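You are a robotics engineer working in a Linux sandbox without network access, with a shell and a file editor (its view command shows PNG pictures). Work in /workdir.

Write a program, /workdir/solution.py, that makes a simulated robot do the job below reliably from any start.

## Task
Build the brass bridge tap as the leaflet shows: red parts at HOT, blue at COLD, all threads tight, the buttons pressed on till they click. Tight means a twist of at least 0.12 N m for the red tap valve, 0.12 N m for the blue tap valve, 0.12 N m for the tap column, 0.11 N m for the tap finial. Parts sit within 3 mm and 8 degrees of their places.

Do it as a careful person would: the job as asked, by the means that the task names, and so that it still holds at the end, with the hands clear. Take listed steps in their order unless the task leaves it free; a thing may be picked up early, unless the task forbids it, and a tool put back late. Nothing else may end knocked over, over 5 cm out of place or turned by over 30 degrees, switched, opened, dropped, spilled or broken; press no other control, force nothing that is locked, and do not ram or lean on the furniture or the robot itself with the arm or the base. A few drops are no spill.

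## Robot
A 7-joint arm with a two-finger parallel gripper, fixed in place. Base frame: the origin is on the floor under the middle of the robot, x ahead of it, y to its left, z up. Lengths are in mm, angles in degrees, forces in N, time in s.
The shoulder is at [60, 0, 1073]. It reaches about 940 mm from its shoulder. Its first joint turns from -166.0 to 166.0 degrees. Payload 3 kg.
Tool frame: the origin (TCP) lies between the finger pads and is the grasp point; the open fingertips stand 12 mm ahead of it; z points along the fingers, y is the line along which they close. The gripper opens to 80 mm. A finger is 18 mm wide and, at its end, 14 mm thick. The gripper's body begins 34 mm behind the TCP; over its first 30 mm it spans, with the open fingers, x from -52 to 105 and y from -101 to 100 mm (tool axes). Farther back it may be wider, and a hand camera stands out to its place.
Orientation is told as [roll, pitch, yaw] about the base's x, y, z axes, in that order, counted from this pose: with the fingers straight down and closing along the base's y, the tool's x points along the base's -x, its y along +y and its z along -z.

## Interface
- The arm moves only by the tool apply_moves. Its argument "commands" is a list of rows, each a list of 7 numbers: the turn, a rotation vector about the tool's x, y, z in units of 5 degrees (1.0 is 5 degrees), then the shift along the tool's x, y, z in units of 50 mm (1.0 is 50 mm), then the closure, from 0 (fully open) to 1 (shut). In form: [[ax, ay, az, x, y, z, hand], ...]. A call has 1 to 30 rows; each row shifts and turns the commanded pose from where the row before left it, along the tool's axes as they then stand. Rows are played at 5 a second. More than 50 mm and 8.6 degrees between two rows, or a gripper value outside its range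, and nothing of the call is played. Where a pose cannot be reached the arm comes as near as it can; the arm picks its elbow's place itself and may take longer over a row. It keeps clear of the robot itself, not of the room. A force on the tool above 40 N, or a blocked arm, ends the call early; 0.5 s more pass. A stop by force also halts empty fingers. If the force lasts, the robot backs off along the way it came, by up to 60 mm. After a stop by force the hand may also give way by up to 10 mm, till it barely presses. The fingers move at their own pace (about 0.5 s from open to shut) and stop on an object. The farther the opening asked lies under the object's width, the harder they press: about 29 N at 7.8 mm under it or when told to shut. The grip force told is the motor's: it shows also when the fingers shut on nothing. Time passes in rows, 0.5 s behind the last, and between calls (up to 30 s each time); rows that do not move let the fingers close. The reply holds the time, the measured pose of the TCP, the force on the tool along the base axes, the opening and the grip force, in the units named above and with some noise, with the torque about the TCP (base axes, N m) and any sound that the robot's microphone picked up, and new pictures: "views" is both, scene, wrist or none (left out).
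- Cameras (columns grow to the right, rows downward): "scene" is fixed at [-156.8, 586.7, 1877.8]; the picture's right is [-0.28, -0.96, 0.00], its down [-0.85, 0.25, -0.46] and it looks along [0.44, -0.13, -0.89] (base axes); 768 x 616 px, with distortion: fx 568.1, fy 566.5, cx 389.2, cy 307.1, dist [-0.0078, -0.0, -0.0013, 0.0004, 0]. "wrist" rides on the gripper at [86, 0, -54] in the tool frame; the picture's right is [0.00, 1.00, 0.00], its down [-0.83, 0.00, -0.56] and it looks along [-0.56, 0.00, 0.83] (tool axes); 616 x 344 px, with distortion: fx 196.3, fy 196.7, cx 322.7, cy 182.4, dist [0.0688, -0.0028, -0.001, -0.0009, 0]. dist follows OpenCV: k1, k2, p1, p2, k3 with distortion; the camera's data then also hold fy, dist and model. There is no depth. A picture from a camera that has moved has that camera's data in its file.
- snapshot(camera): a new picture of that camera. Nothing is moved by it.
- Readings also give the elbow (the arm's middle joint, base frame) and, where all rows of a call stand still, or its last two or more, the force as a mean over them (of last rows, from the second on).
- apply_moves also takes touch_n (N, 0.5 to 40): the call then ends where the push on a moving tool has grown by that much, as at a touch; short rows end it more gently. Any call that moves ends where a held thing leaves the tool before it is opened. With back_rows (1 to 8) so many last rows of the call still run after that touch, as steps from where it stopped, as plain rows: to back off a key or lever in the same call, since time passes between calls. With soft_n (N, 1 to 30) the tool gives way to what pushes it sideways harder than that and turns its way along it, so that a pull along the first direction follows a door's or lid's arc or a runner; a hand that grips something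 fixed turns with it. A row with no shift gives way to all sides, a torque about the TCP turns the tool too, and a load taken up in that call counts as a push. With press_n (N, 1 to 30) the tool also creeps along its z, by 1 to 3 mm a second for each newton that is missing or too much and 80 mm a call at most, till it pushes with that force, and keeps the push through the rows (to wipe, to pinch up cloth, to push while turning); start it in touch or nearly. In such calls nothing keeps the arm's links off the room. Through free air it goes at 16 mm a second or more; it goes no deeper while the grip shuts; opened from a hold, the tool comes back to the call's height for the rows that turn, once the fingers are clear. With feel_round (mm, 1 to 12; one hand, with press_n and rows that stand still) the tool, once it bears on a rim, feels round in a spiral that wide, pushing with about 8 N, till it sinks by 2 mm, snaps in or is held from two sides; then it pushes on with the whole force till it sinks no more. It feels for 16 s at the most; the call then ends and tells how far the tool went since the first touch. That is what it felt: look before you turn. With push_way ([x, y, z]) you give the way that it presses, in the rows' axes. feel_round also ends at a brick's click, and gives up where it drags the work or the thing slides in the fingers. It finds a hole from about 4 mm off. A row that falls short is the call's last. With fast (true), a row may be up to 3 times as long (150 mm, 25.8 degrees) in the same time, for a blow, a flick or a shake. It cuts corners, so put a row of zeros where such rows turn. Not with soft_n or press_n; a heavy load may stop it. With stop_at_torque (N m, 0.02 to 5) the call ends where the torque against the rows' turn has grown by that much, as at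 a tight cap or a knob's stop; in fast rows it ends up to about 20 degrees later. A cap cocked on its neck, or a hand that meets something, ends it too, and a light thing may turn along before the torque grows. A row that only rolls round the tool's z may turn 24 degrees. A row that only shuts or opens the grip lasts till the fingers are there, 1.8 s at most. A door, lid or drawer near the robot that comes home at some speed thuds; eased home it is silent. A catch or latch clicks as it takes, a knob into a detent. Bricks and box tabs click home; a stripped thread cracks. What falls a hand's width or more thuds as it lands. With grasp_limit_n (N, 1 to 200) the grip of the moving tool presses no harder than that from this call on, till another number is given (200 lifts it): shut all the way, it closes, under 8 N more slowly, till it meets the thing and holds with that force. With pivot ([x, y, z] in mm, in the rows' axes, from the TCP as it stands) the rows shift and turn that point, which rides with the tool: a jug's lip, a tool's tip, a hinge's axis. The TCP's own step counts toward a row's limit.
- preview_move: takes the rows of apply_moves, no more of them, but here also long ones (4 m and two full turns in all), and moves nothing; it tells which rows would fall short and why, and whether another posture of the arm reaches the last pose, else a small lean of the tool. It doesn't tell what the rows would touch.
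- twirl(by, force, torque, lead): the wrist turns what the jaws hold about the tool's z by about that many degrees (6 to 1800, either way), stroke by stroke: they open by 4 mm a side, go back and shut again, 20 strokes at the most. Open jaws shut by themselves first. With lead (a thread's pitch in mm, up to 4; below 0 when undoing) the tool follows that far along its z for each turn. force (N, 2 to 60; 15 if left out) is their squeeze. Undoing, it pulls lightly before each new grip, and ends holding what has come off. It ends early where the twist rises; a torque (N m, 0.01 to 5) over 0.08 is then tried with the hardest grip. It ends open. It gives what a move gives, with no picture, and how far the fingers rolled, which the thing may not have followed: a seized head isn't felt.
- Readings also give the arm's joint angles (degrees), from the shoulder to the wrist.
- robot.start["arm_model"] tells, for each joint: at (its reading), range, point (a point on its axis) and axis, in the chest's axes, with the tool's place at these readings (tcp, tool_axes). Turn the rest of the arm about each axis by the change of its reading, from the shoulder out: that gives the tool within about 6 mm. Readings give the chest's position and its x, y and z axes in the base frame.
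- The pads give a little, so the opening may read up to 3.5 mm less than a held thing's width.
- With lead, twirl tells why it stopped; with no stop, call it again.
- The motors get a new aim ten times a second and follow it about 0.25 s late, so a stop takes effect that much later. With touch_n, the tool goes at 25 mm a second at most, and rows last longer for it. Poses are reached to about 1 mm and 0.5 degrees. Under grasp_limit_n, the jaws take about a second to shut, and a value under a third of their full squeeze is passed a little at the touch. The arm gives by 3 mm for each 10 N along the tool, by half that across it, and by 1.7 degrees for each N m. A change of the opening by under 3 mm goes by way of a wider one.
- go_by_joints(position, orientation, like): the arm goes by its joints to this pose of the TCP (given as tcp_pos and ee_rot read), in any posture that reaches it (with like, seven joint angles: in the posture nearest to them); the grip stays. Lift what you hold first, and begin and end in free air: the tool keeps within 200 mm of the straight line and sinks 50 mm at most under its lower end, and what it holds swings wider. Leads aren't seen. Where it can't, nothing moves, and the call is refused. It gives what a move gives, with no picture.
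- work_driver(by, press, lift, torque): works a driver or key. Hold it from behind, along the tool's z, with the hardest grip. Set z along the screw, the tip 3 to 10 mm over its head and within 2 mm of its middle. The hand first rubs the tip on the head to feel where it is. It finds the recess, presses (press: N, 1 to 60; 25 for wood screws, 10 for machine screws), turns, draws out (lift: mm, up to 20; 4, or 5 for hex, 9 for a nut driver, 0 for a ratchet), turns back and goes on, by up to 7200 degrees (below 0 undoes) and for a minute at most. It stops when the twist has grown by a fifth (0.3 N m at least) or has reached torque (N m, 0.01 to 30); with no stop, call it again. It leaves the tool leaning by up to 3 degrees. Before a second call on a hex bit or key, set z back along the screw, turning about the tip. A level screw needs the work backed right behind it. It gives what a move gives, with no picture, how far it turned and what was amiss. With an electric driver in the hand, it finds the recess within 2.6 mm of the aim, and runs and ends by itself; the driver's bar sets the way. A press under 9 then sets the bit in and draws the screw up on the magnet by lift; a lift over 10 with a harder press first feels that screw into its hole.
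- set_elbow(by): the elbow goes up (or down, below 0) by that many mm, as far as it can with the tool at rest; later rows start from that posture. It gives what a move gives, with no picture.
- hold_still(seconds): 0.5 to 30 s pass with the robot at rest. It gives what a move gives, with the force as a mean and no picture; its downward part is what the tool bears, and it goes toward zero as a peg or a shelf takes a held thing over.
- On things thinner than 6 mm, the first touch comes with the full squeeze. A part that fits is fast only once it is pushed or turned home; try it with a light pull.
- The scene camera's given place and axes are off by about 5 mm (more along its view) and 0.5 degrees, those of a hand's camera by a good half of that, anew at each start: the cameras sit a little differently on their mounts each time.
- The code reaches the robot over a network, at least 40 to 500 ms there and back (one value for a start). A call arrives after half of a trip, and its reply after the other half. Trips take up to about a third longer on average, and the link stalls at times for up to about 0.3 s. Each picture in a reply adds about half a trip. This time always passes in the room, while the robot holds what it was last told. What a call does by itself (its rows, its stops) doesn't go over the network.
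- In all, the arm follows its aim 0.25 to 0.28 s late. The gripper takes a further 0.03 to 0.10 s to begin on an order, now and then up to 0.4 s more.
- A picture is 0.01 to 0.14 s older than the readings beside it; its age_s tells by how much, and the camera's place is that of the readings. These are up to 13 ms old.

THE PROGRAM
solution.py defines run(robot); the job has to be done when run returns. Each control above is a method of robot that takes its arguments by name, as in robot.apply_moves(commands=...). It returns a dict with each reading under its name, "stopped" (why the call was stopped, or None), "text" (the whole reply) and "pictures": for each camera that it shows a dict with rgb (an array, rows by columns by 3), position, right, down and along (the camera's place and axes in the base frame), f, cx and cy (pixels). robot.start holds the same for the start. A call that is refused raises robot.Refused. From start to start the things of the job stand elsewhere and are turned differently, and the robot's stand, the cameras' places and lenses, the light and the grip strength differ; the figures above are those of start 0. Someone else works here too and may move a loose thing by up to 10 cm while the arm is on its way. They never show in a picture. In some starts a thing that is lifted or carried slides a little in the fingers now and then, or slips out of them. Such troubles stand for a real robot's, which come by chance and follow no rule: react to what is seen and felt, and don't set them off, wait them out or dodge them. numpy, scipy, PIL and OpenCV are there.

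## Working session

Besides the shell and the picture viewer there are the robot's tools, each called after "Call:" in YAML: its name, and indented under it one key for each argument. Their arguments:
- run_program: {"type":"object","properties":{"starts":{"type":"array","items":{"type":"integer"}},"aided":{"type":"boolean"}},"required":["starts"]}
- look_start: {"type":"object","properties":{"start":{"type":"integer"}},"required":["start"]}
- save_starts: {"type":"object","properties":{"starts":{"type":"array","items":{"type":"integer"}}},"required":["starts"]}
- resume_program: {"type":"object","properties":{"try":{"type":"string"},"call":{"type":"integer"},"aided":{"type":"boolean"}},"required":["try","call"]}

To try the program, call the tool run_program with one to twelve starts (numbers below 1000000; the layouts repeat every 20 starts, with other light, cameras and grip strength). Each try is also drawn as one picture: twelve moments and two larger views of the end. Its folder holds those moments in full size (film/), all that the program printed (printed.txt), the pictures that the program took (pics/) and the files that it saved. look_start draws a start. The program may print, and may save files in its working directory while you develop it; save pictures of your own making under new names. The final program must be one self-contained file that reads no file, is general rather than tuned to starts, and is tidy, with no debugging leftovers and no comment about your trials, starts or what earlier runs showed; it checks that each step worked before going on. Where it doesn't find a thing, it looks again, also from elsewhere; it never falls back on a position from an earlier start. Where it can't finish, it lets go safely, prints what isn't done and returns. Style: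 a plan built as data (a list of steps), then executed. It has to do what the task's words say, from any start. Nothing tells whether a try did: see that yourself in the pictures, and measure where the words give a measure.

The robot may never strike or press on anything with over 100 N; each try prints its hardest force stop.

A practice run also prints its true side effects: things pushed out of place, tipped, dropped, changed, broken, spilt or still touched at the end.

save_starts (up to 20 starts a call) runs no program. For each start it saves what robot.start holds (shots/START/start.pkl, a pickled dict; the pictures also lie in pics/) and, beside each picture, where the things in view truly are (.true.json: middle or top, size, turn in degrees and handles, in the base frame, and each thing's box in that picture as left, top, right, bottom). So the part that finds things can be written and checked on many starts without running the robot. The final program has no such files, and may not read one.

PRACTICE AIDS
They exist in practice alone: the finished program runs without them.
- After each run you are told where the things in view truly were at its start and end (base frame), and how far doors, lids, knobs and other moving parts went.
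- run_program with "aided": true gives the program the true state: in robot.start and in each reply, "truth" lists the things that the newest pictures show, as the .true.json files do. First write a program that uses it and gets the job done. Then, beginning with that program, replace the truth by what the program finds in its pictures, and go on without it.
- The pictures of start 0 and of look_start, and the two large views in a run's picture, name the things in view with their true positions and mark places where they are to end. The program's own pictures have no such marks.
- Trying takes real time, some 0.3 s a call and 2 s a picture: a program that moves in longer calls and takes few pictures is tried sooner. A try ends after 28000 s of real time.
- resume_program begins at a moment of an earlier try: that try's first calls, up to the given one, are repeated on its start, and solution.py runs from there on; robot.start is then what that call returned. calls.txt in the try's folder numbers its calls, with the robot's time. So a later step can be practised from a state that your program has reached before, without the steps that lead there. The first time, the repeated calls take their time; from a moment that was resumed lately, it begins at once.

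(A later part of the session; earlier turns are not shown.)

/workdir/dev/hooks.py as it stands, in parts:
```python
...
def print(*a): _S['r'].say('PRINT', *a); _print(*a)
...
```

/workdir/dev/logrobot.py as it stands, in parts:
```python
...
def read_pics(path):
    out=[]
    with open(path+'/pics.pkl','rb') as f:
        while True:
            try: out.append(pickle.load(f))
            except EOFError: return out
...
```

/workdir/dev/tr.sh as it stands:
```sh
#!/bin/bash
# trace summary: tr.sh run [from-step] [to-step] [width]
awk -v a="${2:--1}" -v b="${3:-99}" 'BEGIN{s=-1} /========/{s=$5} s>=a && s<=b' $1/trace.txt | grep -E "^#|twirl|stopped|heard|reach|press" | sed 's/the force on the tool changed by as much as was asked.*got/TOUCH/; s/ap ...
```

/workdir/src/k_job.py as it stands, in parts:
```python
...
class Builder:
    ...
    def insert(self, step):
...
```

```bash
cd /workdir; cat tmp/x1.py; sed -n 95,270p runs/018_start41/trace.txt | grep -v "snapshot\|track_tap" | cut -c1-250 | grep "^#\|twirl" | head -70
```

```text
def yaws(b, label):
    r = _S['r']; t = {}
    for cam in ('scene', 'wrist'):
        for u in r.snapshot(camera=cam).get('truth') or []:
            if u['name'] in ('tap finial', 'swan spout', 'spout seal', 'tap column', 'bridge tap body') and (u['centre'][2] > 1000 or 'body' in u['name']):
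                t[u['name'].split()[-1] + str(int(u['centre'][2] > 1075)) * ('seal' in u['name'])] = (int(u['yaw']), u['centre'][2])
    r.say('YAWS', label, dict(sorted(t.items())))
def post_torque(b):
    arm = b.arm; F = []; T = []
    for _ in range(4):
        arm.call('hold_still', seconds=0.5); F.append(arm.reply['force']); T.append(arm.reply['ft_torque'])
    lever = (arm.pose.p - b.world.body.pose.p) / 1000
    return np.mean(T, 0)[2] + np.cross(lever, np.mean(F, 0))[2]
def experiment(b):
    arm, hand = b.arm, b.hand
    PLAN[12].yaw = -70
    for s in PLAN[11:14]: b.carry_out(s)
    s = PLAN[14]; _begin(b, s); b.fetch(s); b.insert(s); hand.held = None
    yaws(b, 'on')
    for torque in (0.06, 0.09, 0.12, 0.15, 0.18, 0.21):
        for k in range(5):
            arm.call('twirl', by=1800, force=16, torque=torque, lead=1.0); arm.width = arm.opening
            yaws(b, f'twirl {torque} {arm.stopped[:50]}')
            if arm.stopped: break
    b.withdraw(s); PLAN[12].yaw = -90
    s = PLAN[12]; b.done.discard(s); b.examine(s); part = b.placed[s]; spin, right = s.spin_of(b.world.body, part.pose)
    grasp = b.planner.fitting_grasp(part, arm.pose, b.planner.relief([b.placed[o] for o in PLAN[12:]]))
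    hand.close_on(part, grasp); yaws(b, f'gripped {spin:.1f} {post_torque(b):.2f}')
    for angle in np.arange(spin - 3, spin - 25, -3):
        arm.go(b.tool_for(s, b.foot_height(), angle), pace=3, touch_n=10); yaws(b, f'swivel {angle:.1f} {post_torque(b):.2f}')
        if arm.stopped: break
    hand.let_go(); b.withdraw(s); yaws(b, 'released')
    s = PLAN[14]; b.examine(s); part = b.placed[s]
    hand.close_on(part, b.planner.fitting_grasp(part, arm.pose, b.planner.relief([part]))); hand.held = None
    yaws(b, f'finial gripped {post_torque(b):.2f}')
    for k, d in enumerate([-2, -2, 2, 2, 2, 2, 3, 3, 3, 3, 3, 3, -3, -3, -3, -3, -3, -3, -3, -3]):
        arm.go(arm.pose.turned(rot_z(d), arm.pose.p)); yaws(b, f'finial turned {d} {post_torque(b):.2f}')
    hand.let_go()
    raise Impasse('end of experiment')
resume('016_start41', 305, 11, experiment)
# < gauge seal at the middle post dz=1.4 yaw=0.0 tilt=0 views=1 cpu=0.5
# < inspect finial c=[500.5,448.9,921.5] tilt=0 m=0.53 err=[0.5,-0.1,0.5] truetilt=0 cpu=3.0
# > pick finial cost=0.7 open=39.4 lean=0
# < pick held p=[0.3,0.,15.1] tilt=[0.,0.,0.] w=25.3 cpu=0.1
# < measure_held held p=[0.3,-0.,14.1] tilt=[0.,0.,0.] cpu=0.2
# < lower False foot=209.3 cpu=0.0
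# < measure_held held p=[0.3,-0.,15.] tilt=[0.,0.,0.] cpu=0.2
# < lower True foot=208.9 cpu=0.0
# YAWS on {'body': (-45, 949.0), 'column': (-9, 1050.0), 'finial': (-102, 1130.0), 'seal0': (-83, 1054.0), 'seal1': (-46, 1101.0), 'spout': (-23, 1091.0)}
93 twirl by=1800 force=16 torqu=0.06 lead=1.0 t=1105.6 p=[233.6,543.8,1125.1] r=[0.1,-0.7,-25.9] F=[0.5,0.2,0.1] T=[0.0,0.03,0.0] w=39.7 g=0.0 mean force: [-0.12, 0.01, -0.08] fingers rolled: 1001.0 strokes: 8
# YAWS twirl 0.06  {'body': (-45, 949.0), 'column': (-9, 1050.0), 'finial': (-11, 1127.0), 'seal0': (-84, 1054.0), 'seal1': (-47, 1101.0), 'spout': (-24, 1091.0)}
96 twirl by=1800 force=16 torqu=0.06 lead=1.0 t=1173.5 p=[232.7,544.2,1122.2] r=[-0.2,-0.6,-25.9] F=[0.4,0.6,-0.2] T=[-0.01,0.02,0.03] w=38.7 g=0.0 mean force: [-0.07, 0.09, -0.09] fingers rolled: 720.0 strokes: 9
# YAWS twirl 0.06  {'body': (-45, 949.0), 'column': (-9, 1050.0), 'finial': (-10, 1124.0), 'seal0': (-85, 1054.0), 'seal1': (-48, 1101.0), 'spout': (-25, 1092.0)}
99 twirl by=1800 force=16 torqu=0.06 lead=1.0 t=1237.7 p=[233.0,543.9,1121.2] r=[-0.7,0.2,46.5] F=[-0.4,-0.8,0.3] T=[0.03,-0.02,-0.04] w=38.7 g=0.1 mean force: [-0.19, 0.08, -0.25] fingers rolled: 407.0 strokes: 10
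# YAWS twirl 0.06  {'body': (-45, 949.0), 'column': (-9, 1050.0), 'finial': (-58, 1123.0), 'seal0': (-87, 1054.0), 'seal1': (-51, 1101.0), 'spout': (-28, 1093.0)}
102 twirl by=1800 force=16 torqu=0.06 lead=1.0 t=1260.6 p=[233.4,543.9,1121.1] r=[0.2,0.9,157.1] F=[0.3,0.0,0.0] T=[-0.03,-0.01,0.0] w=38.7 g=0.0 mean force: [-0.1, 0.32, -0.16] fingers rolled: 64.0 strokes: 3 stopped: the twist at the wrist rose to 
# YAWS twirl 0.06 the twist at the wrist rose to the torque asked fo {'body': (-45, 949.0), 'column': (-9, 1050.0), 'finial': (-128, 1123.0), 'seal0': (-87, 1054.0), 'seal1': (-53, 1101.0), 'spout': (-28, 1093.0)}
105 twirl by=1800 force=16 torqu=0.09 lead=1.0 t=1273.0 p=[233.2,543.9,1121.1] r=[0.1,0.9,150.6] F=[0.9,-0.1,0.0] T=[-0.03,-0.01,0.04] w=38.7 g=0.1 mean force: [-0.09, 0.05, 0.04] fingers rolled: 2.0 strokes: 2 stopped: the twist at the wrist rose to
# YAWS twirl 0.09 the twist at the wrist rose to the torque asked fo {'body': (-45, 949.0), 'column': (-9, 1050.0), 'finial': (-134, 1123.0), 'seal0': (-87, 1054.0), 'seal1': (-53, 1101.0), 'spout': (-29, 1093.0)}
108 twirl by=1800 force=16 torqu=0.12 lead=1.0 t=1285.6 p=[232.9,544.1,1121.2] r=[0.0,0.9,145.9] F=[0.0,0.6,-0.3] T=[-0.01,-0.02,0.0] w=38.7 g=0.1 mean force: [-0.01, 0.01, -0.19] fingers rolled: 2.0 strokes: 2 stopped: the twist at the wrist rose to
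# YAWS twirl 0.12 the twist at the wrist rose to the torque asked fo {'body': (-45, 949.0), 'column': (-10, 1050.0), 'finial': (-139, 1123.0), 'seal0': (-88, 1054.0), 'seal1': (-54, 1101.0), 'spout': (-30, 1093.0)}
111 twirl by=1800 force=16 torqu=0.15 lead=1.0 t=1298.0 p=[232.7,544.2,1121.3] r=[0.0,0.9,140.6] F=[0.6,-0.3,-0.4] T=[0.02,0.0,0.0] w=38.8 g=0.0 mean force: [0.02, -0.26, 0.06] fingers rolled: 2.0 strokes: 2 stopped: the twist at the wrist rose to th
# YAWS twirl 0.15 the twist at the wrist rose to the torque asked fo {'body': (-45, 949.0), 'column': (-12, 1050.0), 'finial': (-145, 1122.0), 'seal0': (-90, 1054.0), 'seal1': (-56, 1101.0), 'spout': (-31, 1093.0)}
114 twirl by=1800 force=16 torqu=0.18 lead=1.0 t=1310.7 p=[232.0,544.7,1121.3] r=[0.0,0.9,135.0] F=[-0.1,0.1,0.9] T=[-0.01,0.01,0.01] w=38.8 g=0.0 mean force: [0.1, 0.14, 0.09] fingers rolled: 1.0 strokes: 2 stopped: the twist at the wrist rose to th
# YAWS twirl 0.18 the twist at the wrist rose to the torque asked fo {'body': (-45, 949.0), 'column': (-14, 1050.0), 'finial': (-149, 1122.0), 'seal0': (-92, 1054.0), 'seal1': (-58, 1101.0), 'spout': (-34, 1093.0)}
117 twirl by=1800 force=16 torqu=0.21 lead=1.0 t=1382.2 p=[233.2,544.0,1122.0] r=[0.0,-0.6,-24.7] F=[0.0,0.5,0.3] T=[0.0,-0.04,0.0] w=38.7 g=0.2 mean force: [-0.15, -0.48, -0.17] fingers rolled: 1060.0 strokes: 7
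# YAWS twirl 0.21  {'body': (-45, 949.0), 'column': (-17, 1050.0), 'finial': (-158, 1122.0), 'seal0': (-96, 1054.0), 'seal1': (-65, 1100.0), 'spout': (-39, 1093.0)}
120 twirl by=1800 force=16 torqu=0.21 lead=1.0 t=1430.1 p=[232.9,543.7,1122.1] r=[-0.3,0.4,80.8] F=[-0.4,-0.6,1.3] T=[-0.02,-0.03,-0.01] w=38.8 g=0.0 mean force: [0.2, 0.01, -0.08] fingers rolled: 252.0 strokes: 6 stopped: the twist at the wrist rose
# YAWS twirl 0.21 the twist at the wrist rose to the torque asked fo {'body': (-45, 949.0), 'column': (-20, 1050.0), 'finial': (-163, 1122.0), 'seal0': (-100, 1054.0), 'seal1': (-69, 1100.0), 'spout': (-43, 1093.0)}
# < gauge spout at the middle post dz=-1.2 yaw=-0.2 tilt=0 views=2 cpu=1.3
# YAWS gripped -0.2 -0.01 {'body': (-45, 949.0), 'column': (-20, 1050.0), 'finial': (-164, 1122.0), 'seal0': (-100, 1053.0), 'seal1': (-71, 1100.0), 'spout': (-45, 1093.0)}
# YAWS swivel -3.2 0.01 {'body': (-45, 949.0), 'column': (-20, 1050.0), 'finial': (-167, 1122.0), 'seal0': (-101, 1053.0), 'seal1': (-74, 1100.0), 'spout': (-48, 1093.0)}
# YAWS swivel -6.2 0.01 {'body': (-45, 949.0), 'column': (-20, 1050.0), 'finial': (-170, 1122.0), 'seal0': (-102, 1053.0), 'seal1': (-77, 1100.0), 'spout': (-51, 1093.0)}
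# YAWS swivel -9.2 0.01 {'body': (-45, 949.0), 'column': (-20, 1050.0), 'finial': (-172, 1122.0), 'seal0': (-103, 1053.0), 'seal1': (-80, 1100.0), 'spout': (-54, 1093.0)}
# YAWS swivel -12.2 -0.04 {'body': (-45, 949.0), 'column': (-20, 1050.0), 'finial': (-175, 1122.0), 'seal0': (-105, 1053.0), 'seal1': (-83, 1100.0), 'spout': (-57, 1093.0)}
# YAWS swivel -15.2 -0.03 {'body': (-45, 949.0), 'column': (-20, 1050.0), 'finial': (-178, 1122.0), 'seal0': (-106, 1053.0), 'seal1': (-86, 1100.0), 'spout': (-60, 1093.0)}
# YAWS swivel -18.2 0.00 {'body': (-45, 949.0), 'column': (-20, 1050.0), 'finial': (180, 1122.0), 'seal0': (-108, 1053.0), 'seal1': (-89, 1100.0), 'spout': (-63, 1093.0)}
# YAWS swivel -21.2 0.00 {'body': (-45, 949.0), 'column': (-20, 1050.0), 'finial': (177, 1122.0), 'seal0': (-110, 1053.0), 'seal1': (-92, 1100.0), 'spout': (-66, 1093.0)}
# YAWS swivel -24.2 0.03 {'body': (-45, 949.0), 'column': (-20, 1050.0), 'finial': (175, 1122.0), 'seal1': (-95, 1100.0), 'spout': (-70, 1093.0)}
# YAWS released {'body': (-45, 949.0), 'column': (-20, 1050.0), 'finial': (175, 1122.0), 'seal0': (-111, 1054.0), 'seal1': (-95, 1100.0), 'spout': (-70, 1093.0)}
# < gauge finial at the middle post dz=0.5 yaw=0.0 tilt=0 views=2 cpu=0.4
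```

```bash
cd /workdir; cat dev/logrobot.py; cat > tmp/f2.py <<'E'
import sys; sys.path.insert(0,'dev')
from logrobot import read_pics
for run in sys.argv[1:]:
    out={}
    for p in read_pics('runs/'+run):
        if not p['tag']: continue
        by=p['tag']['by']
        for name in ('red tap valve','blue tap valve','tap column','tap finial'):
            held=p['tag']['state'] and p['tag']['state']['held']
            for u in p['truth'] or []:
                if u['name']==name:
                    col=[v['yaw'] for v in p['truth'] if v['name']=='tap column']
                    rel=col[0] if name=='tap finial' and col else 0
                    short=name.replace('tap ','')
                    if by[0]=='aim' and held and held[0][0]==short: out[name]=[u['yaw']-rel]
                    elif by[0]=='withdraw' and name in out and len(out[name])==1: out[name].append(u['yaw']-rel)
    print(run,{k.replace('tap ',''):(round((v[0]-v[1])%360,1) if len(v)>1 else None) for k,v in out.items()})
E
python tmp/f2.py $(ls runs | grep -E "^01[3-9]")
```

```text
import pickle, time, numpy as np
STD=('time','tcp_pos','ee_rot','force:','ft_torque','gripper_width','finger_force','joint angles','elbow','chest','joints allow','truth','stops so far')
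class Logged:
    """Practice only: writes every call to trace.txt and keeps the pictures."""
    def __init__(s,robot,keep=True):
        s.robot=robot; s.start=robot.start; s.Refused=robot.Refused; s.f=open('trace.txt','w',buffering=1); s.n=0; s.last=robot.start; s.truth={}
        s.pics=open('pics.pkl','wb') if keep else None; s.tag=''; s.t0=time.time(); s.seen=robot.start.get('truth')
    def say(s,*a): print('#',*a,file=s.f)
    def __getattr__(s,name):
        def call(**kw):
            r=getattr(s.robot,name)(**kw); s.n+=1
            if r.get('truth'): s.seen=r['truth']
            opts={k:(v if k!='commands' else len(v)) for k,v in kw.items()}
            if 'tcp_pos' in r:
                s.last=r; extra=[l for l in r['text'].split('\n') if not l.startswith(STD)]
                print(s.n,name[:6],*(f'{k[:5]}={v}' for k,v in opts.items()),f"t={r['time']} p={r['tcp_pos']} r={r['ee_rot']} F={r['force']} T={r['ft_torque']} w={r['gripper_width']} g={r['finger_force']}".replace(', ',','),*extra,file=s.f)
            else: print(s.n,name,opts,r['text'][:200] if name!='snapshot' else '',file=s.f)
            if s.pics and r.get('pictures'):
                pickle.dump(dict(n=s.n,tag=s.tag,pictures=r['pictures'],truth=r.get('truth'),reading={k:v for k,v in s.last.items() if k not in('pictures','truth')}),s.pics); s.pics.flush()
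            return r
        return call
def read_pics(path):
    out=[]
    with open(path+'/pics.pkl','rb') as f:
        while True:
            try: out.append(pickle.load(f))
            except EOFError: return out
def which(robot):
    for i in range(20):
        s=pickle.load(open(f'/workdir/shots/{i}/start.pkl','rb'))
        if np.linalg.norm(np.array(s['tcp_pos'])-robot.start['tcp_pos'])<3: return i
013_start40 {'red valve': 0.0, 'blue valve': 344.0, 'column': 0.0}
013_start42 {'red valve': 357.0, 'blue valve': 0.0, 'column': 0.0}
013_start49 {'red valve': 9.0, 'blue valve': 1.0, 'column': 359.0}
013_start54 {'red valve': 359.0, 'blue valve': 357.0, 'column': 359.0}
014_start38 {'red valve': 358.0, 'blue valve': 354.0, 'column': 357.0}
014_start42 {'red valve': 356.0, 'blue valve': 358.0, 'column': 0.0, 'finial': 13.0}
014_start54 {'red valve': 358.0, 'blue valve': 357.0, 'column': 0.0}
015_start33 {'red valve': 358.0, 'blue valve': 0.0, 'column': 355.0, 'finial': 9.0}
015_start45 {'red valve': 0.0, 'blue valve': 357.0}
015_start47 {'red valve': 356.0, 'blue valve': 357.0, 'column': 0.0, 'finial': 18.0}
015_start48 {'red valve': 0.0, 'blue valve': 358.0, 'column': 357.0, 'finial': 12.0}
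015_start50 {}
015_start69 {'red valve': 2.0, 'blue valve': 357.0}
016_start41 {'red valve': 358.0, 'blue valve': 359.0, 'column': 0.0}
016_start44 {'red valve': 0.0, 'blue valve': 358.0, 'column': 351.0, 'finial': 12.0}
016_start46 {'red valve': 0.0, 'blue valve': 1.0, 'column': 359.0, 'finial': 145.0}
016_start51 {'red valve': 356.0, 'blue valve': 2.0, 'column': 359.0, 'finial': 21.0}
016_start52 {'red valve': 0.0, 'blue valve': 358.0, 'column': 359.0, 'finial': 14.0}
016_start55 {'red valve': 356.0, 'blue valve': 358.0, 'column': 354.0, 'finial': 28.0}
016_start65 {'red valve': 0.0, 'blue valve': 356.0, 'column': 0.0, 'finial': 17.0}
016_start70 {}
017_start41 {'finial': 358.0}
018_start41 {'finial': 0.0}
019_start51 {'red valve': 0.0, 'column': 0.0, 'finial': 0.0}
019_start55 {'red valve': 0.0, 'column': 0.0, 'finial': 0.0}
019_start65 {'red valve': 0.0, 'column': 0.0, 'finial': 0.0}
```

```bash
cd /workdir; for r in 019_start51 019_start55 019_start65; do grep "PROBE" runs/$r/trace.txt | grep -v finial\ X | cut -c9-130 | sed "s/the torque.*//; s/'//g"; done | head -90
```

```text
red valve after twirl {valve: (109, 1015)}
red valve X=0.06 way=-1 t0=0.06 turned=0.1 t1=0.09 t2=0.10 {valve: (109, 1015)} stopped in row 3: 
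red valve X=0.09 way=-1 t0=0.05 turned=0.1 t1=0.08 t2=0.05 {valve: (109, 1015)} stopped in row 2: 
red valve X=0.12 way=-1 t0=0.06 turned=0.0 t1=0.05 t2=0.04 {valve: (109, 1015)} stopped in row 2: 
red valve X=0.15 way=-1 t0=0.02 turned=0.0 t1=0.03 t2=0.01 {valve: (109, 1015)} stopped in row 3: 
red valve X=0.18 way=-1 t0=0.02 turned=0.0 t1=0.02 t2=0.02 {valve: (109, 1015)} stopped in row 3: 
red valve X=0.21 way=-1 t0=0.02 turned=-0.1 t1=0.01 t2=0.06 {valve: (109, 1015)} stopped in row 3: 
red valve X=0.25 way=-1 t0=0.01 turned=-0.2 t1=0.01 t2=0.04 {valve: (109, 1015)} stopped in row 3: 
red valve X=0.06 way=1 t0=0.03 turned=0.5 t1=0.06 t2=0.03 {valve: (109, 1015)} stopped in row 3: 
red valve X=0.09 way=1 t0=0.02 turned=0.3 t1=0.00 t2=-0.00 {valve: (109, 1015)} stopped in row 3: 
red valve X=0.12 way=1 t0=0.00 turned=0.2 t1=-0.02 t2=-0.01 {valve: (109, 1015)} stopped in row 3: 
red valve X=0.15 way=1 t0=0.02 turned=0.4 t1=0.12 t2=0.10 {valve: (110, 1015)} stopped in row 3: 
red valve X=0.18 way=1 t0=-0.01 turned=0.6 t1=0.01 t2=0.03 {valve: (110, 1015)} stopped in row 4: 
red valve X=0.21 way=1 t0=-0.01 turned=0.8 t1=0.00 t2=0.00 {valve: (111, 1015)} stopped in row 4: 
red valve X=0.06 way=1 t0=-0.01 turned=0.1 t1=0.00 t2=-0.01 {valve: (111, 1015)} stopped in row 3: 
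red valve X=0.06 way=1 t0=0.02 turned=0.1 t1=-0.03 t2=0.00 {valve: (111, 1015)} stopped in row 2: 
red valve X=0.06 way=1 t0=-0.01 turned=0.1 t1=0.01 t2=-0.02 {valve: (111, 1015)} stopped in row 3: 
red valve X=0.06 way=1 t0=0.00 turned=0.1 t1=0.00 t2=-0.03 {valve: (111, 1015)} stopped in row 3: 
column after twirl {column: (51, 1050)}
column X=0.06 way=-1 t0=0.00 turned=-0.1 t1=0.03 t2=0.01 {column: (51, 1050)} stopped in row 3: 
column X=0.09 way=-1 t0=0.02 turned=-0.2 t1=-0.06 t2=-0.01 {column: (51, 1050)} stopped in row 3: 
column X=0.12 way=-1 t0=0.05 turned=-0.3 t1=-0.13 t2=-0.04 {column: (51, 1050)} stopped in row 3: 
column X=0.15 way=-1 t0=-0.00 turned=-0.2 t1=-0.03 t2=-0.03 {column: (51, 1050)} stopped in row 3: 
column X=0.18 way=-1 t0=0.00 turned=-0.2 t1=-0.08 t2=-0.01 {column: (51, 1050)} stopped in row 3: 
column X=0.21 way=-1 t0=0.02 turned=-0.5 t1=-0.08 t2=-0.03 {column: (51, 1050)} stopped in row 3: 
column X=0.25 way=-1 t0=0.02 turned=-11.6 t1=0.11 t2=0.07 {column: (51, 1050)} 
column X=0.25 way=-1 t0=-0.01 turned=-8.4 t1=-0.07 t2=-0.02 {column: (51, 1050)} stopped in row 19: 
finial after twirl {spout: (-133, 1093), column: (51, 1050), finial: (-177, 1122)}
red valve after twirl {valve: (-102, 1015)}
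red valve X=0.06 way=-1 t0=-0.04 turned=-0.4 t1=-0.02 t2=-0.01 {valve: (-102, 1015)} stopped in row 3: 
red valve X=0.09 way=-1 t0=-0.03 turned=-0.4 t1=-0.07 t2=-0.03 {valve: (-102, 1015)} stopped in row 3: 
red valve X=0.12 way=-1 t0=-0.02 turned=-0.2 t1=-0.01 t2=-0.02 {valve: (-102, 1015)} stopped in row 3: 
red valve X=0.15 way=-1 t0=-0.01 turned=-0.4 t1=-0.09 t2=-0.09 {valve: (-103, 1015)} stopped in row 3: 
red valve X=0.18 way=-1 t0=-0.02 turned=-0.3 t1=-0.07 t2=-0.12 {valve: (-103, 1015)} stopped in row 4: 
red valve X=0.21 way=-1 t0=-0.01 turned=-0.9 t1=0.03 t2=0.02 {valve: (-104, 1015)} stopped in row 3: 
red valve X=0.25 way=-1 t0=-0.01 turned=-1.9 t1=0.02 t2=0.04 {valve: (-105, 1015)} stopped in row 6: 
red valve X=0.06 way=1 t0=0.01 turned=0.4 t1=0.04 t2=0.04 {valve: (-105, 1015)} stopped in row 3: 
red valve X=0.09 way=1 t0=0.00 turned=0.4 t1=0.09 t2=0.10 {valve: (-105, 1015)} stopped in row 3: 
red valve X=0.12 way=1 t0=-0.01 turned=0.4 t1=0.08 t2=0.09 {valve: (-105, 1015)} stopped in row 3: 
red valve X=0.15 way=1 t0=0.00 turned=0.4 t1=0.09 t2=0.06 {valve: (-104, 1015)} stopped in row 3: 
red valve X=0.18 way=1 t0=0.01 turned=0.7 t1=0.07 t2=0.02 {valve: (-104, 1015)} stopped in row 4: 
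red valve X=0.21 way=1 t0=0.01 turned=0.7 t1=-0.03 t2=-0.06 {valve: (-103, 1015)} stopped in row 4: 
red valve X=0.06 way=1 t0=0.01 turned=0.1 t1=0.01 t2=-0.01 {valve: (-103, 1015)} stopped in row 3: 
red valve X=0.06 way=1 t0=0.00 turned=0.1 t1=0.00 t2=-0.03 {valve: (-103, 1015)} stopped in row 2: 
red valve X=0.06 way=1 t0=0.00 turned=0.1 t1=-0.02 t2=-0.03 {valve: (-103, 1015)} stopped in row 2: 
red valve X=0.06 way=1 t0=-0.01 turned=0.1 t1=-0.02 t2=-0.01 {valve: (-103, 1015)} stopped in row 2: 
column after twirl {column: (84, 1050)}
column X=0.06 way=-1 t0=-0.02 turned=-0.3 t1=-0.06 t2=-0.05 {column: (84, 1050)} stopped in row 3: 
column X=0.09 way=-1 t0=-0.02 turned=-0.5 t1=-0.08 t2=-0.08 {column: (84, 1050)} stopped in row 3: 
column X=0.12 way=-1 t0=0.01 turned=-0.6 t1=0.00 t2=-0.02 {column: (84, 1050)} stopped in row 4: 
column X=0.15 way=-1 t0=-0.02 turned=-7.2 t1=0.01 t2=0.03 {column: (84, 1050)} stopped in row 17: 
column X=0.18 way=-1 t0=0.01 turned=-1.1 t1=0.02 t2=0.01 {column: (84, 1050)} stopped in row 4: 
column X=0.21 way=-1 t0=0.02 turned=-11.9 t1=0.11 t2=0.03 {column: (84, 1050)} 
column X=0.21 way=-1 t0=0.00 turned=-11.6 t1=0.20 t2=0.13 {column: (84, 1050)} 
column X=0.21 way=-1 t0=0.02 turned=-11.7 t1=0.06 t2=0.02 {column: (84, 1050)} 
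column X=0.21 way=-1 t0=-0.04 turned=-11.5 t1=0.16 t2=0.12 {column: (84, 1050)} 
finial after twirl {spout: (-53, 1093), column: (82, 1050), finial: (-74, 1122)}
red valve after twirl {valve: (110, 1015)}
red valve X=0.06 way=-1 t0=0.01 turned=0.0 t1=0.03 t2=0.05 {valve: (110, 1015)} stopped in row 3: 
red valve X=0.09 way=-1 t0=0.00 turned=0.0 t1=0.03 t2=0.06 {valve: (110, 1015)} stopped in row 2: 
red valve X=0.12 way=-1 t0=0.05 turned=0.0 t1=0.05 t2=0.08 {valve: (110, 1015)} stopped in row 2: 
red valve X=0.15 way=-1 t0=0.04 turned=0.0 t1=0.04 t2=0.04 {valve: (110, 1015)} stopped in row 2: 
red valve X=0.18 way=-1 t0=0.01 turned=-0.1 t1=0.01 t2=0.02 {valve: (110, 1015)} stopped in row 2: 
red valve X=0.21 way=-1 t0=0.03 turned=-0.2 t1=0.04 t2=0.05 {valve: (110, 1015)} stopped in row 3: 
red valve X=0.25 way=-1 t0=0.04 turned=-0.2 t1=0.01 t2=0.04 {valve: (110, 1015)} stopped in row 3: 
red valve X=0.06 way=1 t0=0.01 turned=0.5 t1=0.14 t2=0.06 {valve: (110, 1015)} stopped in row 3: 
red valve X=0.09 way=1 t0=0.02 turned=0.2 t1=0.02 t2=0.02 {valve: (110, 1015)} stopped in row 3: 
red valve X=0.12 way=1 t0=0.01 turned=0.1 t1=0.00 t2=0.02 {valve: (111, 1015)} stopped in row 3: 
red valve X=0.15 way=1 t0=-0.01 turned=0.3 t1=0.12 t2=0.05 {valve: (111, 1015)} stopped in row 3: 
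red valve X=0.18 way=1 t0=0.02 turned=0.7 t1=0.14 t2=0.10 {valve: (112, 1015)} stopped in row 4: 
red valve X=0.21 way=1 t0=0.03 turned=0.7 t1=0.02 t2=0.03 {valve: (112, 1015)} stopped in row 4: 
red valve X=0.06 way=1 t0=0.01 turned=0.1 t1=-0.04 t2=0.02 {valve: (112, 1015)} stopped in row 3: 
red valve X=0.06 way=1 t0=0.02 turned=0.1 t1=-0.04 t2=-0.01 {valve: (112, 1015)} stopped in row 3: 
red valve X=0.06 way=1 t0=0.00 turned=0.1 t1=-0.05 t2=-0.01 {valve: (113, 1015)} stopped in row 3: 
red valve X=0.06 way=1 t0=-0.02 turned=0.1 t1=-0.02 t2=0.00 {valve: (113, 1015)} stopped in row 3: 
column after twirl {column: (68, 1050)}
column X=0.06 way=-1 t0=0.02 turned=-0.1 t1=-0.01 t2=-0.01 {column: (68, 1050)} stopped in row 2: 
column X=0.09 way=-1 t0=0.02 turned=-0.1 t1=0.00 t2=-0.01 {column: (68, 1050)} stopped in row 2: 
column X=0.12 way=-1 t0=0.04 turned=-0.3 t1=-0.12 t2=-0.04 {column: (68, 1050)} stopped in row 3: 
column X=0.15 way=-1 t0=0.02 turned=-0.3 t1=-0.14 t2=-0.01 {column: (67, 1050)} stopped in row 3: 
column X=0.18 way=-1 t0=0.01 turned=-0.7 t1=0.06 t2=0.04 {column: (66, 1050)} stopped in row 3: 
column X=0.21 way=-1 t0=0.03 turned=-4.6 t1=0.01 t2=0.00 {column: (62, 1050)} stopped in row 12: 
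column X=0.25 way=-1 t0=0.05 turned=-0.3 t1=-0.03 t2=0.01 {column: (62, 1050)} stopped in row 3: 
finial after twirl {spout: (-37, 1093), column: (62, 1050), finial: (-68, 1122)}
```

```bash
cd /workdir; grep "finial turned\|finial gripped" runs/018_start41/trace.txt | cut -c8-150 | sed "s/'//g"; grep -h twirl runs/016_start44/trace.txt runs/016_start55/trace.txt | sed 's/ t=.*mean force: \[[^]]*\]//' | cut -c1-260
```

```text
finial gripped -0.03 {body: (-45, 949.0), column: (-20, 1050.0), finial: (175, 1122.0), seal0: (-111, 1054.0), seal1: (-95, 1100.0), 
finial turned -2 -0.01 {body: (-45, 949.0), column: (-20, 1050.0), finial: (175, 1122.0), seal0: (-111, 1054.0), seal1: (-95, 1100.0)
finial turned -2 0.05 {body: (-45, 949.0), column: (-20, 1050.0), finial: (175, 1122.0), seal0: (-111, 1054.0), seal1: (-95, 1100.0),
finial turned 2 -0.07 {body: (-45, 949.0), column: (-18, 1050.0), finial: (177, 1122.0), seal0: (-110, 1054.0), seal1: (-94, 1100.0),
finial turned 2 -0.06 {body: (-45, 949.0), column: (-17, 1050.0), finial: (179, 1122.0), seal0: (-108, 1054.0), seal1: (-92, 1100.0),
finial turned 2 -0.07 {body: (-45, 949.0), column: (-15, 1050.0), finial: (-179, 1122.0), seal0: (-107, 1054.0), seal1: (-90, 1100.0)
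finial turned 2 -0.08 {body: (-45, 949.0), column: (-14, 1050.0), finial: (-177, 1122.0), seal0: (-105, 1054.0), seal1: (-88, 1100.0)
finial turned 3 -0.08 {body: (-45, 949.0), column: (-12, 1050.0), finial: (-175, 1122.0), seal0: (-103, 1054.0), seal1: (-86, 1100.0)
finial turned 3 -0.05 {body: (-45, 949.0), column: (-9, 1050.0), finial: (-171, 1122.0), seal0: (-100, 1054.0), seal1: (-83, 1101.0),
finial turned 3 -0.05 {body: (-45, 949.0), column: (-6, 1050.0), finial: (-168, 1122.0), seal0: (-97, 1054.0), seal1: (-80, 1101.0), 
finial turned 3 -0.03 {body: (-45, 949.0), column: (-4, 1050.0), finial: (-166, 1122.0), seal0: (-95, 1054.0), seal1: (-77, 1101.0), 
finial turned 3 -0.02 {body: (-45, 949.0), column: (0, 1050.0), finial: (-162, 1123.0), seal0: (-92, 1054.0), seal1: (-74, 1101.0), 
finial turned 3 -0.03 {body: (-45, 949.0), column: (3, 1050.0), finial: (-159, 1123.0), seal0: (-88, 1054.0), seal1: (-71, 1101.0), 
finial turned -3 -0.00 {body: (-45, 949.0), column: (0, 1050.0), finial: (-162, 1123.0), seal0: (-91, 1054.0), seal1: (-74, 1101.0), 
finial turned -3 0.01 {body: (-45, 949.0), column: (-3, 1050.0), finial: (-164, 1123.0), seal0: (-94, 1054.0), seal1: (-77, 1101.0), 
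finial turned -3 0.07 {body: (-45, 949.0), column: (-6, 1050.0), finial: (-167, 1122.0), seal0: (-97, 1054.0), seal1: (-80, 1101.0), 
finial turned -3 0.05 {body: (-45, 949.0), column: (-8, 1050.0), finial: (-170, 1122.0), seal0: (-100, 1054.0), seal1: (-83, 1101.0),
finial turned -3 0.07 {body: (-45, 949.0), column: (-11, 1050.0), finial: (-173, 1122.0), seal0: (-103, 1054.0), seal1: (-86, 1100.0)
finial turned -3 0.10 {body: (-45, 949.0), column: (-14, 1050.0), finial: (-175, 1122.0), seal0: (-105, 1054.0), seal1: (-88, 1100.0)
finial turned -3 0.10 {body: (-45, 949.0), column: (-16, 1050.0), finial: (-178, 1122.0), seal0: (-108, 1054.0), seal1: (-91, 1100.0)
finial turned -3 0.10 {body: (-45, 949.0), column: (-19, 1050.0), finial: (179, 1122.0), seal0: (-111, 1054.0), seal1: (-94, 1100.0),
143 twirl by=1800 force=18 torqu=0.2 lead=2.0 fingers rolled: 1030.0 strokes: 8 stopped: the twist at the wrist rose to the torque asked for
177 twirl by=1800 force=18 torqu=0.2 lead=2.0 fingers rolled: 1030.0 strokes: 7
178 twirl by=1800 force=18 torqu=0.2 lead=2.0 fingers rolled: 31.0 strokes: 2 stopped: the twist at the wrist rose to the torque asked for
357 twirl by=1800 force=33 torqu=0.2 lead=2.0 fingers rolled: 1030.0 strokes: 7
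358 twirl by=1800 force=33 torqu=0.2 lead=2.0 fingers rolled: 285.0 strokes: 4 stopped: the twist at the wrist rose to the torque asked for
439 twirl by=1800 force=16 torqu=0.2 lead=1.0 fingers rolled: 1030.0 strokes: 7
440 twirl by=1800 force=16 torqu=0.2 lead=1.0 fingers rolled: 900.0 strokes: 6
441 twirl by=1800 force=16 torqu=0.2 lead=1.0 fingers rolled: 855.0 strokes: 7
442 twirl by=1800 force=16 torqu=0.2 lead=1.0 fingers rolled: 820.0 strokes: 7
443 twirl by=1800 force=16 torqu=0.2 lead=1.0 fingers rolled: 445.0 strokes: 5 stopped: the twist at the wrist rose to the torque asked for
114 twirl by=1800 force=18 torqu=0.2 lead=2.0 fingers rolled: 1040.0 strokes: 7
115 twirl by=1800 force=18 torqu=0.2 lead=2.0 fingers rolled: 22.0 strokes: 2 stopped: the twist at the wrist rose to the torque asked for
133 twirl by=1800 force=18 torqu=0.2 lead=2.0 fingers rolled: 1020.0 strokes: 7
134 twirl by=1800 force=18 torqu=0.2 lead=2.0 fingers rolled: 42.0 strokes: 2 stopped: the twist at the wrist rose to the torque asked for
341 twirl by=1800 force=33 torqu=0.2 lead=2.0 fingers rolled: 1030.0 strokes: 7
342 twirl by=1800 force=33 torqu=0.2 lead=2.0 fingers rolled: 308.0 strokes: 4 stopped: the twist at the wrist rose to the torque asked for
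428 twirl by=1800 force=16 torqu=0.2 lead=1.0 fingers rolled: 1040.0 strokes: 7
429 twirl by=1800 force=16 torqu=0.2 lead=1.0 fingers rolled: 900.0 strokes: 6
430 twirl by=1800 force=16 torqu=0.2 lead=1.0 fingers rolled: 779.0 strokes: 7
431 twirl by=1800 force=16 torqu=0.2 lead=1.0 fingers rolled: 660.0 strokes: 9
432 twirl by=1800 force=16 torqu=0.2 lead=1.0 fingers rolled: 720.0 strokes: 7
433 twirl by=1800 force=16 torqu=0.2 lead=1.0 fingers rolled: 676.0 strokes: 8
445 twirl by=1800 force=16 torqu=0.2 lead=1.0 fingers rolled: 830.0 strokes: 8
446 twirl by=1800 force=16 torqu=0.2 lead=1.0 fingers rolled: 720.0 strokes: 7
447 twirl by=1800 force=16 torqu=0.2 lead=1.0 fingers rolled: 650.0 strokes: 8
448 twirl by=1800 force=16 torqu=0.2 lead=1.0 fingers rolled: 600.0 strokes: 8
449 twirl by=1800 force=16 torqu=0.2 lead=1.0 fingers rolled: 1030.0 strokes: 7
450 twirl by=1800 force=16 torqu=0.2 lead=1.0 fingers rolled: 900.0 strokes: 6
463 twirl by=1800 force=16 torqu=0.2 lead=1.0 fingers rolled: 660.0 strokes: 6
464 twirl by=1800 force=16 torqu=0.2 lead=1.0 fingers rolled: 850.0 strokes: 8
465 twirl by=1800 force=16 torqu=0.2 lead=1.0 fingers rolled: 900.0 strokes: 6
466 twirl by=1800 force=16 torqu=0.2 lead=1.0 fingers rolled: 900.0 strokes: 6
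467 twirl by=1800 force=16 torqu=0.2 lead=1.0 fingers rolled: 680.0 strokes: 6 stopped: the twist at the wrist rose to the torque asked for
```

```bash
cd /workdir; bash dev/tr.sh runs/016_start46 11 14 260 | grep -v "track_tap True" | cut -c1-260 | head -70
```

```text
# > carry_out ======== 11 seal at the middle post t=944.4 cpu=186
# < inspect seal c=[702.1,159.2,908.1] tilt=0 m=0.56 err=[1.1,0.2,0.1] truetilt=0 cpu=1.7
# > pick seal cost=3.4 open=41.6 lean=0
# < pick held p=[-0.7,0.,14.2] tilt=[0.,0.,0.] w=26.0
# < measure_held held p=[-0.7,0.,15.1] tilt=[0.,0.,0.]
389 n=20 touch=5 t=977.7 p=[414.4,584.0,1117.4] F=[-0.4,-0.2,1.6] T=[-0.03,-0.02,-0.05] w=26.0 g=31.3 stopped in row 9: TOUCH
390 n=10 press=5 feel_=3 t=984.5 p=[414.1,584.3,1080.2] F=[0.7,-1.4,-0.3] T=[-0.01,0.0,0.04] w=26.0 g=30.3  the tool went since the first touch: [-0.5, 0.1, -36.9] stopped in row 10: it sank and bears again, or is held from two sides
# < lower True foot=161.2
# < gauge seal at the middle post dz=-1.3 yaw=0.0 tilt=0 views=1
# > carry_out ======== 12 spout at the middle post t=988.1 cpu=190
# < inspect spout c=[579.5,350.2,946.6] tilt=4 m=0.56 err=[1.5,0.2,-1.4] truetilt=4 cpu=4.9
# > pick spout cost=0.0 open=29 lean=4
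# < pick held p=[70.2,0.,36.6] tilt=[0.,0.,0.] w=15.3
# < measure_held held p=[71.2,-0.,36.8] tilt=[-0.,-0.2,0.] cpu=1.2
411 n=28 touch=5 t=1032.3 p=[350.9,553.1,1116.9] F=[-1.8,-1.0,-2.1] T=[-0.03,0.09,-0.06] w=15.3 g=30.3 stopped in row 18: TOUCH
412 n=10 press=5 feel_=3 t=1037.0 p=[349.4,553.0,1093.1] F=[-0.3,-0.5,-1.8] T=[0.0,-0.01,0.01] w=15.3 g=30.7  the tool went since the first touch: [-1.1, -0.7, -21.7] stopped in row 10: it sank and bears again, or is held from two sides
# < lower True foot=155.3
# < gauge spout at the middle post dz=3.0 yaw=0.1 tilt=0 views=1
# > unwind [6.5, 21.1, 66.9, 91.6, -21.3, 78.8, -130.4]
# < unwind [57.9, -17.8, 0.6, 112.4, 0.3, 85.3, -45.2]
# < gauge spout at the middle post dz=1.0 yaw=-0.1 tilt=0 views=2 cpu=2.0
# > carry_out ======== 13 seal at the middle post t=1054.9 cpu=202
# < inspect seal c=[513.4,258.7,920.1] tilt=0 m=0.45 err=[0.4,0.7,0.1] truetilt=0 cpu=1.6
# > pick seal cost=3.4 open=41.6 lean=0
# < pick held p=[-0.1,0.,14.7] tilt=[0.,0.,0.] w=25.7
# < measure_held held p=[-0.1,0.,15.1] tilt=[0.,0.,0.]
438 n=13 touch=5 t=1088.2 p=[414.8,584.0,1117.9] F=[-0.3,0.3,0.5] T=[0.0,-0.01,0.02] w=25.7 g=30.8 stopped in row 10: TOUCH
439 n=10 press=5 feel_=3 t=1091.9 p=[414.2,583.9,1111.3] F=[-0.9,-0.4,0.9] T=[-0.01,-0.01,-0.01] w=25.7 g=30.9  the tool went since the first touch: [-0.5, -0.1, -6.6] stopped in row 10: it sank and bears again, or is held from two sides
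# < lower True foot=192.3
# < gauge seal at the middle post dz=0.7 yaw=0.0 tilt=0 views=1
# > carry_out ======== 14 finial at the middle post t=1095.1 cpu=206
# < inspect finial c=[243.,429.8,921.4] tilt=0 m=0.55 err=[1.,0.8,0.4] truetilt=0 cpu=2.2
# > pick finial cost=0.7 open=39.4 lean=0
# < pick held p=[-0.3,0.,14.4] tilt=[0.,0.,0.] w=24.4
# < measure_held held p=[-0.3,0.,13.8] tilt=[0.,0.,0.]
459 n=6 touch=5 t=1122.4 p=[414.0,584.9,1126.8] F=[-3.6,-0.8,-2.2] T=[-0.04,-0.18,0.0] w=24.4 g=31.1 stopped in row 4: TOUCH
# < lower True foot=209.1
460 twirl by=1800 force=16 torqu=0.2 lead=1.0 t=1185.2 p=[414.2,583.7,1123.9] F=[-0.9,-0.3,0.3] T=[0.0,0.03,0.01] w=38.7 g=0.0  fingers rolled: 1030.0 strokes: 7
461 twirl by=1800 force=16 torqu=0.2 lead=1.0 t=1245.3 p=[413.9,583.6,1121.1] F=[-0.9,-0.7,0.8] T=[0.0,0.02,0.0] w=38.7 g=0.1  fingers rolled: 890.0 strokes: 6
462 twirl by=1800 force=16 torqu=0.2 lead=1.0 t=1298.6 p=[413.7,583.9,1120.0] F=[-0.3,-0.3,0.5] T=[0.02,0.01,0.03] w=39.3 g=0.2  fingers rolled: 363.0 strokes: 6 stopped: the twist at the wrist rose to the torque asked for
# < gauge finial at the middle post dz=0.8 yaw=0.0 tilt=0 views=1
# < gauge handle at HOT dz=-0.6 yaw=0.5 tilt=0 views=2 cpu=1.2
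# < gauge handle at COLD dz=-0.5 yaw=1.4 tilt=0 views=2 cpu=1.1
# < gauge red button at HOT dz=-0.9 yaw=0.0 tilt=0 views=2
# < gauge blue button at COLD dz=0.6 yaw=0.0 tilt=0 views=2
# < gauge spout at the middle post dz=1.4 yaw=-0.1 tilt=0 views=2 cpu=1.9
# < gauge finial at the middle post dz=0.6 yaw=0.0 tilt=0 views=2
# PRINT The tap is built.
# end cpu 218.875834068 MB 356
```

```bash
cd /workdir; python - <<'E'
import sys; sys.path.insert(0,'dev')
from logrobot import read_pics
for run in '016_start44 016_start46 016_start51 016_start52 016_start55 016_start65'.split():
    print(run); seen=set()
    for p in read_pics('runs/'+run):
        if p['tag'] and (p['tag'].get('step') or 0)>=11 and p['tag']['by'][0] in('withdraw',):
            print('  ',p['n'],p['tag']['step'],[(u['name'].split()[-1],[round(x,1) for x in u['centre']],u['tilt'], u['size']) for u in p['truth'] if u['name'] in('tap finial','swan spout','spout seal') and u['centre'][2]>1000])
E
```

```text
016_start44
   380 11 [('seal', [359.0, 534.0, 1054.0], 0, [28.0, 28.0, 9.0])]
   398 12 [('spout', [304.0, 492.0, 1092.0], 2, [35.0, 173.0, 70.0]), ('seal', [359.0, 534.0, 1054.0], 1, [28.0, 28.0, 9.0])]
   422 13 [('seal', [359.0, 534.0, 1101.0], 2, [28.0, 28.0, 9.0]), ('spout', [305.0, 491.0, 1091.0], 2, [35.0, 173.0, 70.0]), ('seal', [359.0, 534.0, 1054.0], 1, [28.0, 28.0, 9.0])]
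   445 14 [('seal', [359.0, 534.0, 1100.0], 0, [28.0, 28.0, 9.0]), ('spout', [297.0, 504.0, 1093.0], 0, [35.0, 173.0, 70.0]), ('seal', [359.0, 534.0, 1054.0], 0, [28.0, 28.0, 9.0]), ('finial', [359.0, 534.0, 1122.0], 0, [26.0, 26.0, 35.0])]
   474 12 [('seal', [359.0, 534.0, 1100.0], 0, [28.0, 28.0, 9.0]), ('spout', [304.0, 492.0, 1093.0], 0, [35.0, 173.0, 70.0]), ('seal', [359.0, 534.0, 1054.0], 0, [28.0, 28.0, 9.0]), ('finial', [359.0, 534.0, 1122.0], 0, [26.0, 26.0, 35.0])]
016_start46
   393 11 [('seal', [414.0, 584.0, 1054.0], 0, [28.0, 28.0, 9.0])]
   415 12 [('seal', [414.0, 584.0, 1054.0], 0, [28.0, 28.0, 9.0]), ('spout', [351.0, 554.0, 1092.0], 2, [35.0, 173.0, 70.0])]
   442 13 [('seal', [414.0, 584.0, 1054.0], 1, [28.0, 28.0, 9.0]), ('spout', [351.0, 554.0, 1091.0], 2, [35.0, 173.0, 70.0]), ('seal', [414.0, 584.0, 1101.0], 2, [28.0, 28.0, 9.0])]
   464 14 [('seal', [414.0, 584.0, 1054.0], 0, [28.0, 28.0, 9.0]), ('spout', [350.0, 558.0, 1093.0], 0, [35.0, 173.0, 70.0]), ('seal', [414.0, 584.0, 1100.0], 0, [28.0, 28.0, 9.0]), ('finial', [414.0, 584.0, 1122.0], 0, [26.0, 26.0, 35.0])]
016_start51
   330 11 [('seal', [646.0, -357.0, 1054.0], 0, [28.0, 28.0, 9.0])]
   350 12 [('seal', [646.0, -357.0, 1054.0], 0, [28.0, 28.0, 9.0]), ('spout', [593.0, -313.0, 1092.0], 2, [35.0, 173.0, 70.0])]
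   367 13 [('seal', [646.0, -357.0, 1054.0], 1, [28.0, 28.0, 9.0]), ('spout', [593.0, -312.0, 1092.0], 2, [35.0, 173.0, 70.0]), ('seal', [646.0, -357.0, 1101.0], 2, [28.0, 28.0, 9.0])]
   405 14 [('seal', [646.0, -357.0, 1054.0], 0, [28.0, 28.0, 9.0]), ('spout', [598.0, -308.0, 1093.0], 0, [35.0, 173.0, 70.0]), ('seal', [646.0, -357.0, 1100.0], 0, [28.0, 28.0, 9.0]), ('finial', [646.0, -357.0, 1122.0], 0, [26.0, 26.0, 35.0])]
   426 12 [('seal', [646.0, -357.0, 1054.0], 0, [28.0, 28.0, 9.0]), ('spout', [594.0, -313.0, 1093.0], 0, [35.0, 173.0, 70.0]), ('seal', [646.0, -357.0, 1100.0], 0, [28.0, 28.0, 9.0]), ('finial', [646.0, -357.0, 1122.0], 0, [26.0, 26.0, 35.0])]
016_start52
   362 11 [('seal', [299.0, 536.0, 1054.0], 0, [28.0, 28.0, 9.0])]
   402 12 [('spout', [250.0, 486.0, 1091.0], 2, [35.0, 173.0, 70.0]), ('seal', [299.0, 536.0, 1054.0], 1, [28.0, 28.0, 9.0])]
   417 12 [('spout', [252.0, 485.0, 1091.0], 2, [35.0, 173.0, 70.0]), ('seal', [299.0, 536.0, 1054.0], 1, [28.0, 28.0, 9.0])]
   445 13 [('seal', [299.0, 536.0, 1101.0], 2, [28.0, 28.0, 9.0]), ('spout', [253.0, 484.0, 1092.0], 2, [35.0, 173.0, 70.0]), ('seal', [299.0, 536.0, 1054.0], 1, [28.0, 28.0, 9.0])]
   468 14 [('seal', [299.0, 536.0, 1100.0], 0, [28.0, 28.0, 9.0]), ('spout', [246.0, 493.0, 1093.0], 0, [35.0, 173.0, 70.0]), ('seal', [299.0, 536.0, 1054.0], 0, [28.0, 28.0, 9.0]), ('finial', [299.0, 536.0, 1122.0], 0, [26.0, 26.0, 35.0])]
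   490 12 [('seal', [299.0, 537.0, 1100.0], 0, [28.0, 28.0, 9.0]), ('spout', [251.0, 487.0, 1093.0], 0, [35.0, 173.0, 70.0]), ('seal', [299.0, 536.0, 1054.0], 0, [28.0, 28.0, 9.0]), ('finial', [299.0, 536.0, 1122.0], 0, [26.0, 26.0, 35.0])]
   505 12 [('seal', [299.0, 537.0, 1101.0], 0, [28.0, 28.0, 9.0]), ('spout', [252.0, 486.0, 1093.0], 0, [35.0, 173.0, 70.0]), ('seal', [299.0, 536.0, 1054.0], 0, [28.0, 28.0, 9.0]), ('finial', [299.0, 536.0, 1122.0], 0, [26.0, 26.0, 35.0])]
016_start55
   361 11 [('seal', [374.0, 474.0, 1054.0], 0, [28.0, 28.0, 9.0])]
   391 12 [('spout', [327.0, 424.0, 1092.0], 2, [35.0, 173.0, 70.0]), ('seal', [374.0, 474.0, 1054.0], 1, [28.0, 28.0, 9.0])]
   408 13 [('seal', [374.0, 474.0, 1101.0], 2, [28.0, 28.0, 9.0]), ('spout', [327.0, 424.0, 1092.0], 2, [35.0, 173.0, 70.0]), ('seal', [374.0, 474.0, 1054.0], 0, [28.0, 28.0, 9.0])]
   469 14 [('seal', [375.0, 474.0, 1100.0], 0, [28.0, 28.0, 9.0]), ('spout', [313.0, 443.0, 1093.0], 0, [35.0, 173.0, 70.0]), ('seal', [375.0, 474.0, 1054.0], 0, [28.0, 28.0, 9.0]), ('finial', [375.0, 474.0, 1122.0], 0, [26.0, 26.0, 35.0])]
   492 12 [('seal', [375.0, 474.0, 1100.0], 0, [28.0, 28.0, 9.0]), ('spout', [326.0, 425.0, 1093.0], 0, [35.0, 173.0, 70.0]), ('seal', [375.0, 474.0, 1054.0], 0, [28.0, 28.0, 9.0]), ('finial', [375.0, 474.0, 1122.0], 0, [26.0, 26.0, 35.0])]
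016_start65
   357 11 [('seal', [584.0, 184.0, 1054.0], 0, [28.0, 28.0, 9.0])]
   375 12 [('spout', [527.0, 144.0, 1091.0], 2, [35.0, 173.0, 70.0]), ('seal', [584.0, 184.0, 1054.0], 1, [28.0, 28.0, 9.0])]
   389 12 [('spout', [542.0, 129.0, 1091.0], 2, [35.0, 173.0, 70.0]), ('seal', [584.0, 184.0, 1054.0], 1, [28.0, 28.0, 9.0])]
   410 13 [('seal', [583.0, 184.0, 1101.0], 2, [28.0, 28.0, 9.0]), ('spout', [542.0, 129.0, 1091.0], 2, [35.0, 173.0, 70.0]), ('seal', [584.0, 184.0, 1054.0], 1, [28.0, 28.0, 9.0])]
   426 13 [('seal', [583.0, 184.0, 1101.0], 2, [28.0, 28.0, 9.0]), ('spout', [542.0, 128.0, 1091.0], 2, [35.0, 173.0, 70.0]), ('seal', [584.0, 184.0, 1054.0], 1, [28.0, 28.0, 9.0])]
   443 13 [('seal', [583.0, 184.0, 1101.0], 2, [28.0, 28.0, 9.0]), ('spout', [542.0, 128.0, 1091.0], 2, [35.0, 173.0, 70.0]), ('seal', [584.0, 184.0, 1054.0], 1, [28.0, 28.0, 9.0])]
   469 14 [('seal', [584.0, 184.0, 1100.0], 0, [28.0, 28.0, 9.0]), ('spout', [540.0, 131.0, 1093.0], 0, [35.0, 173.0, 70.0]), ('seal', [584.0, 184.0, 1054.0], 0, [28.0, 28.0, 9.0]), ('finial', [583.0, 184.0, 1122.0], 0, [26.0, 26.0, 35.0])]
```

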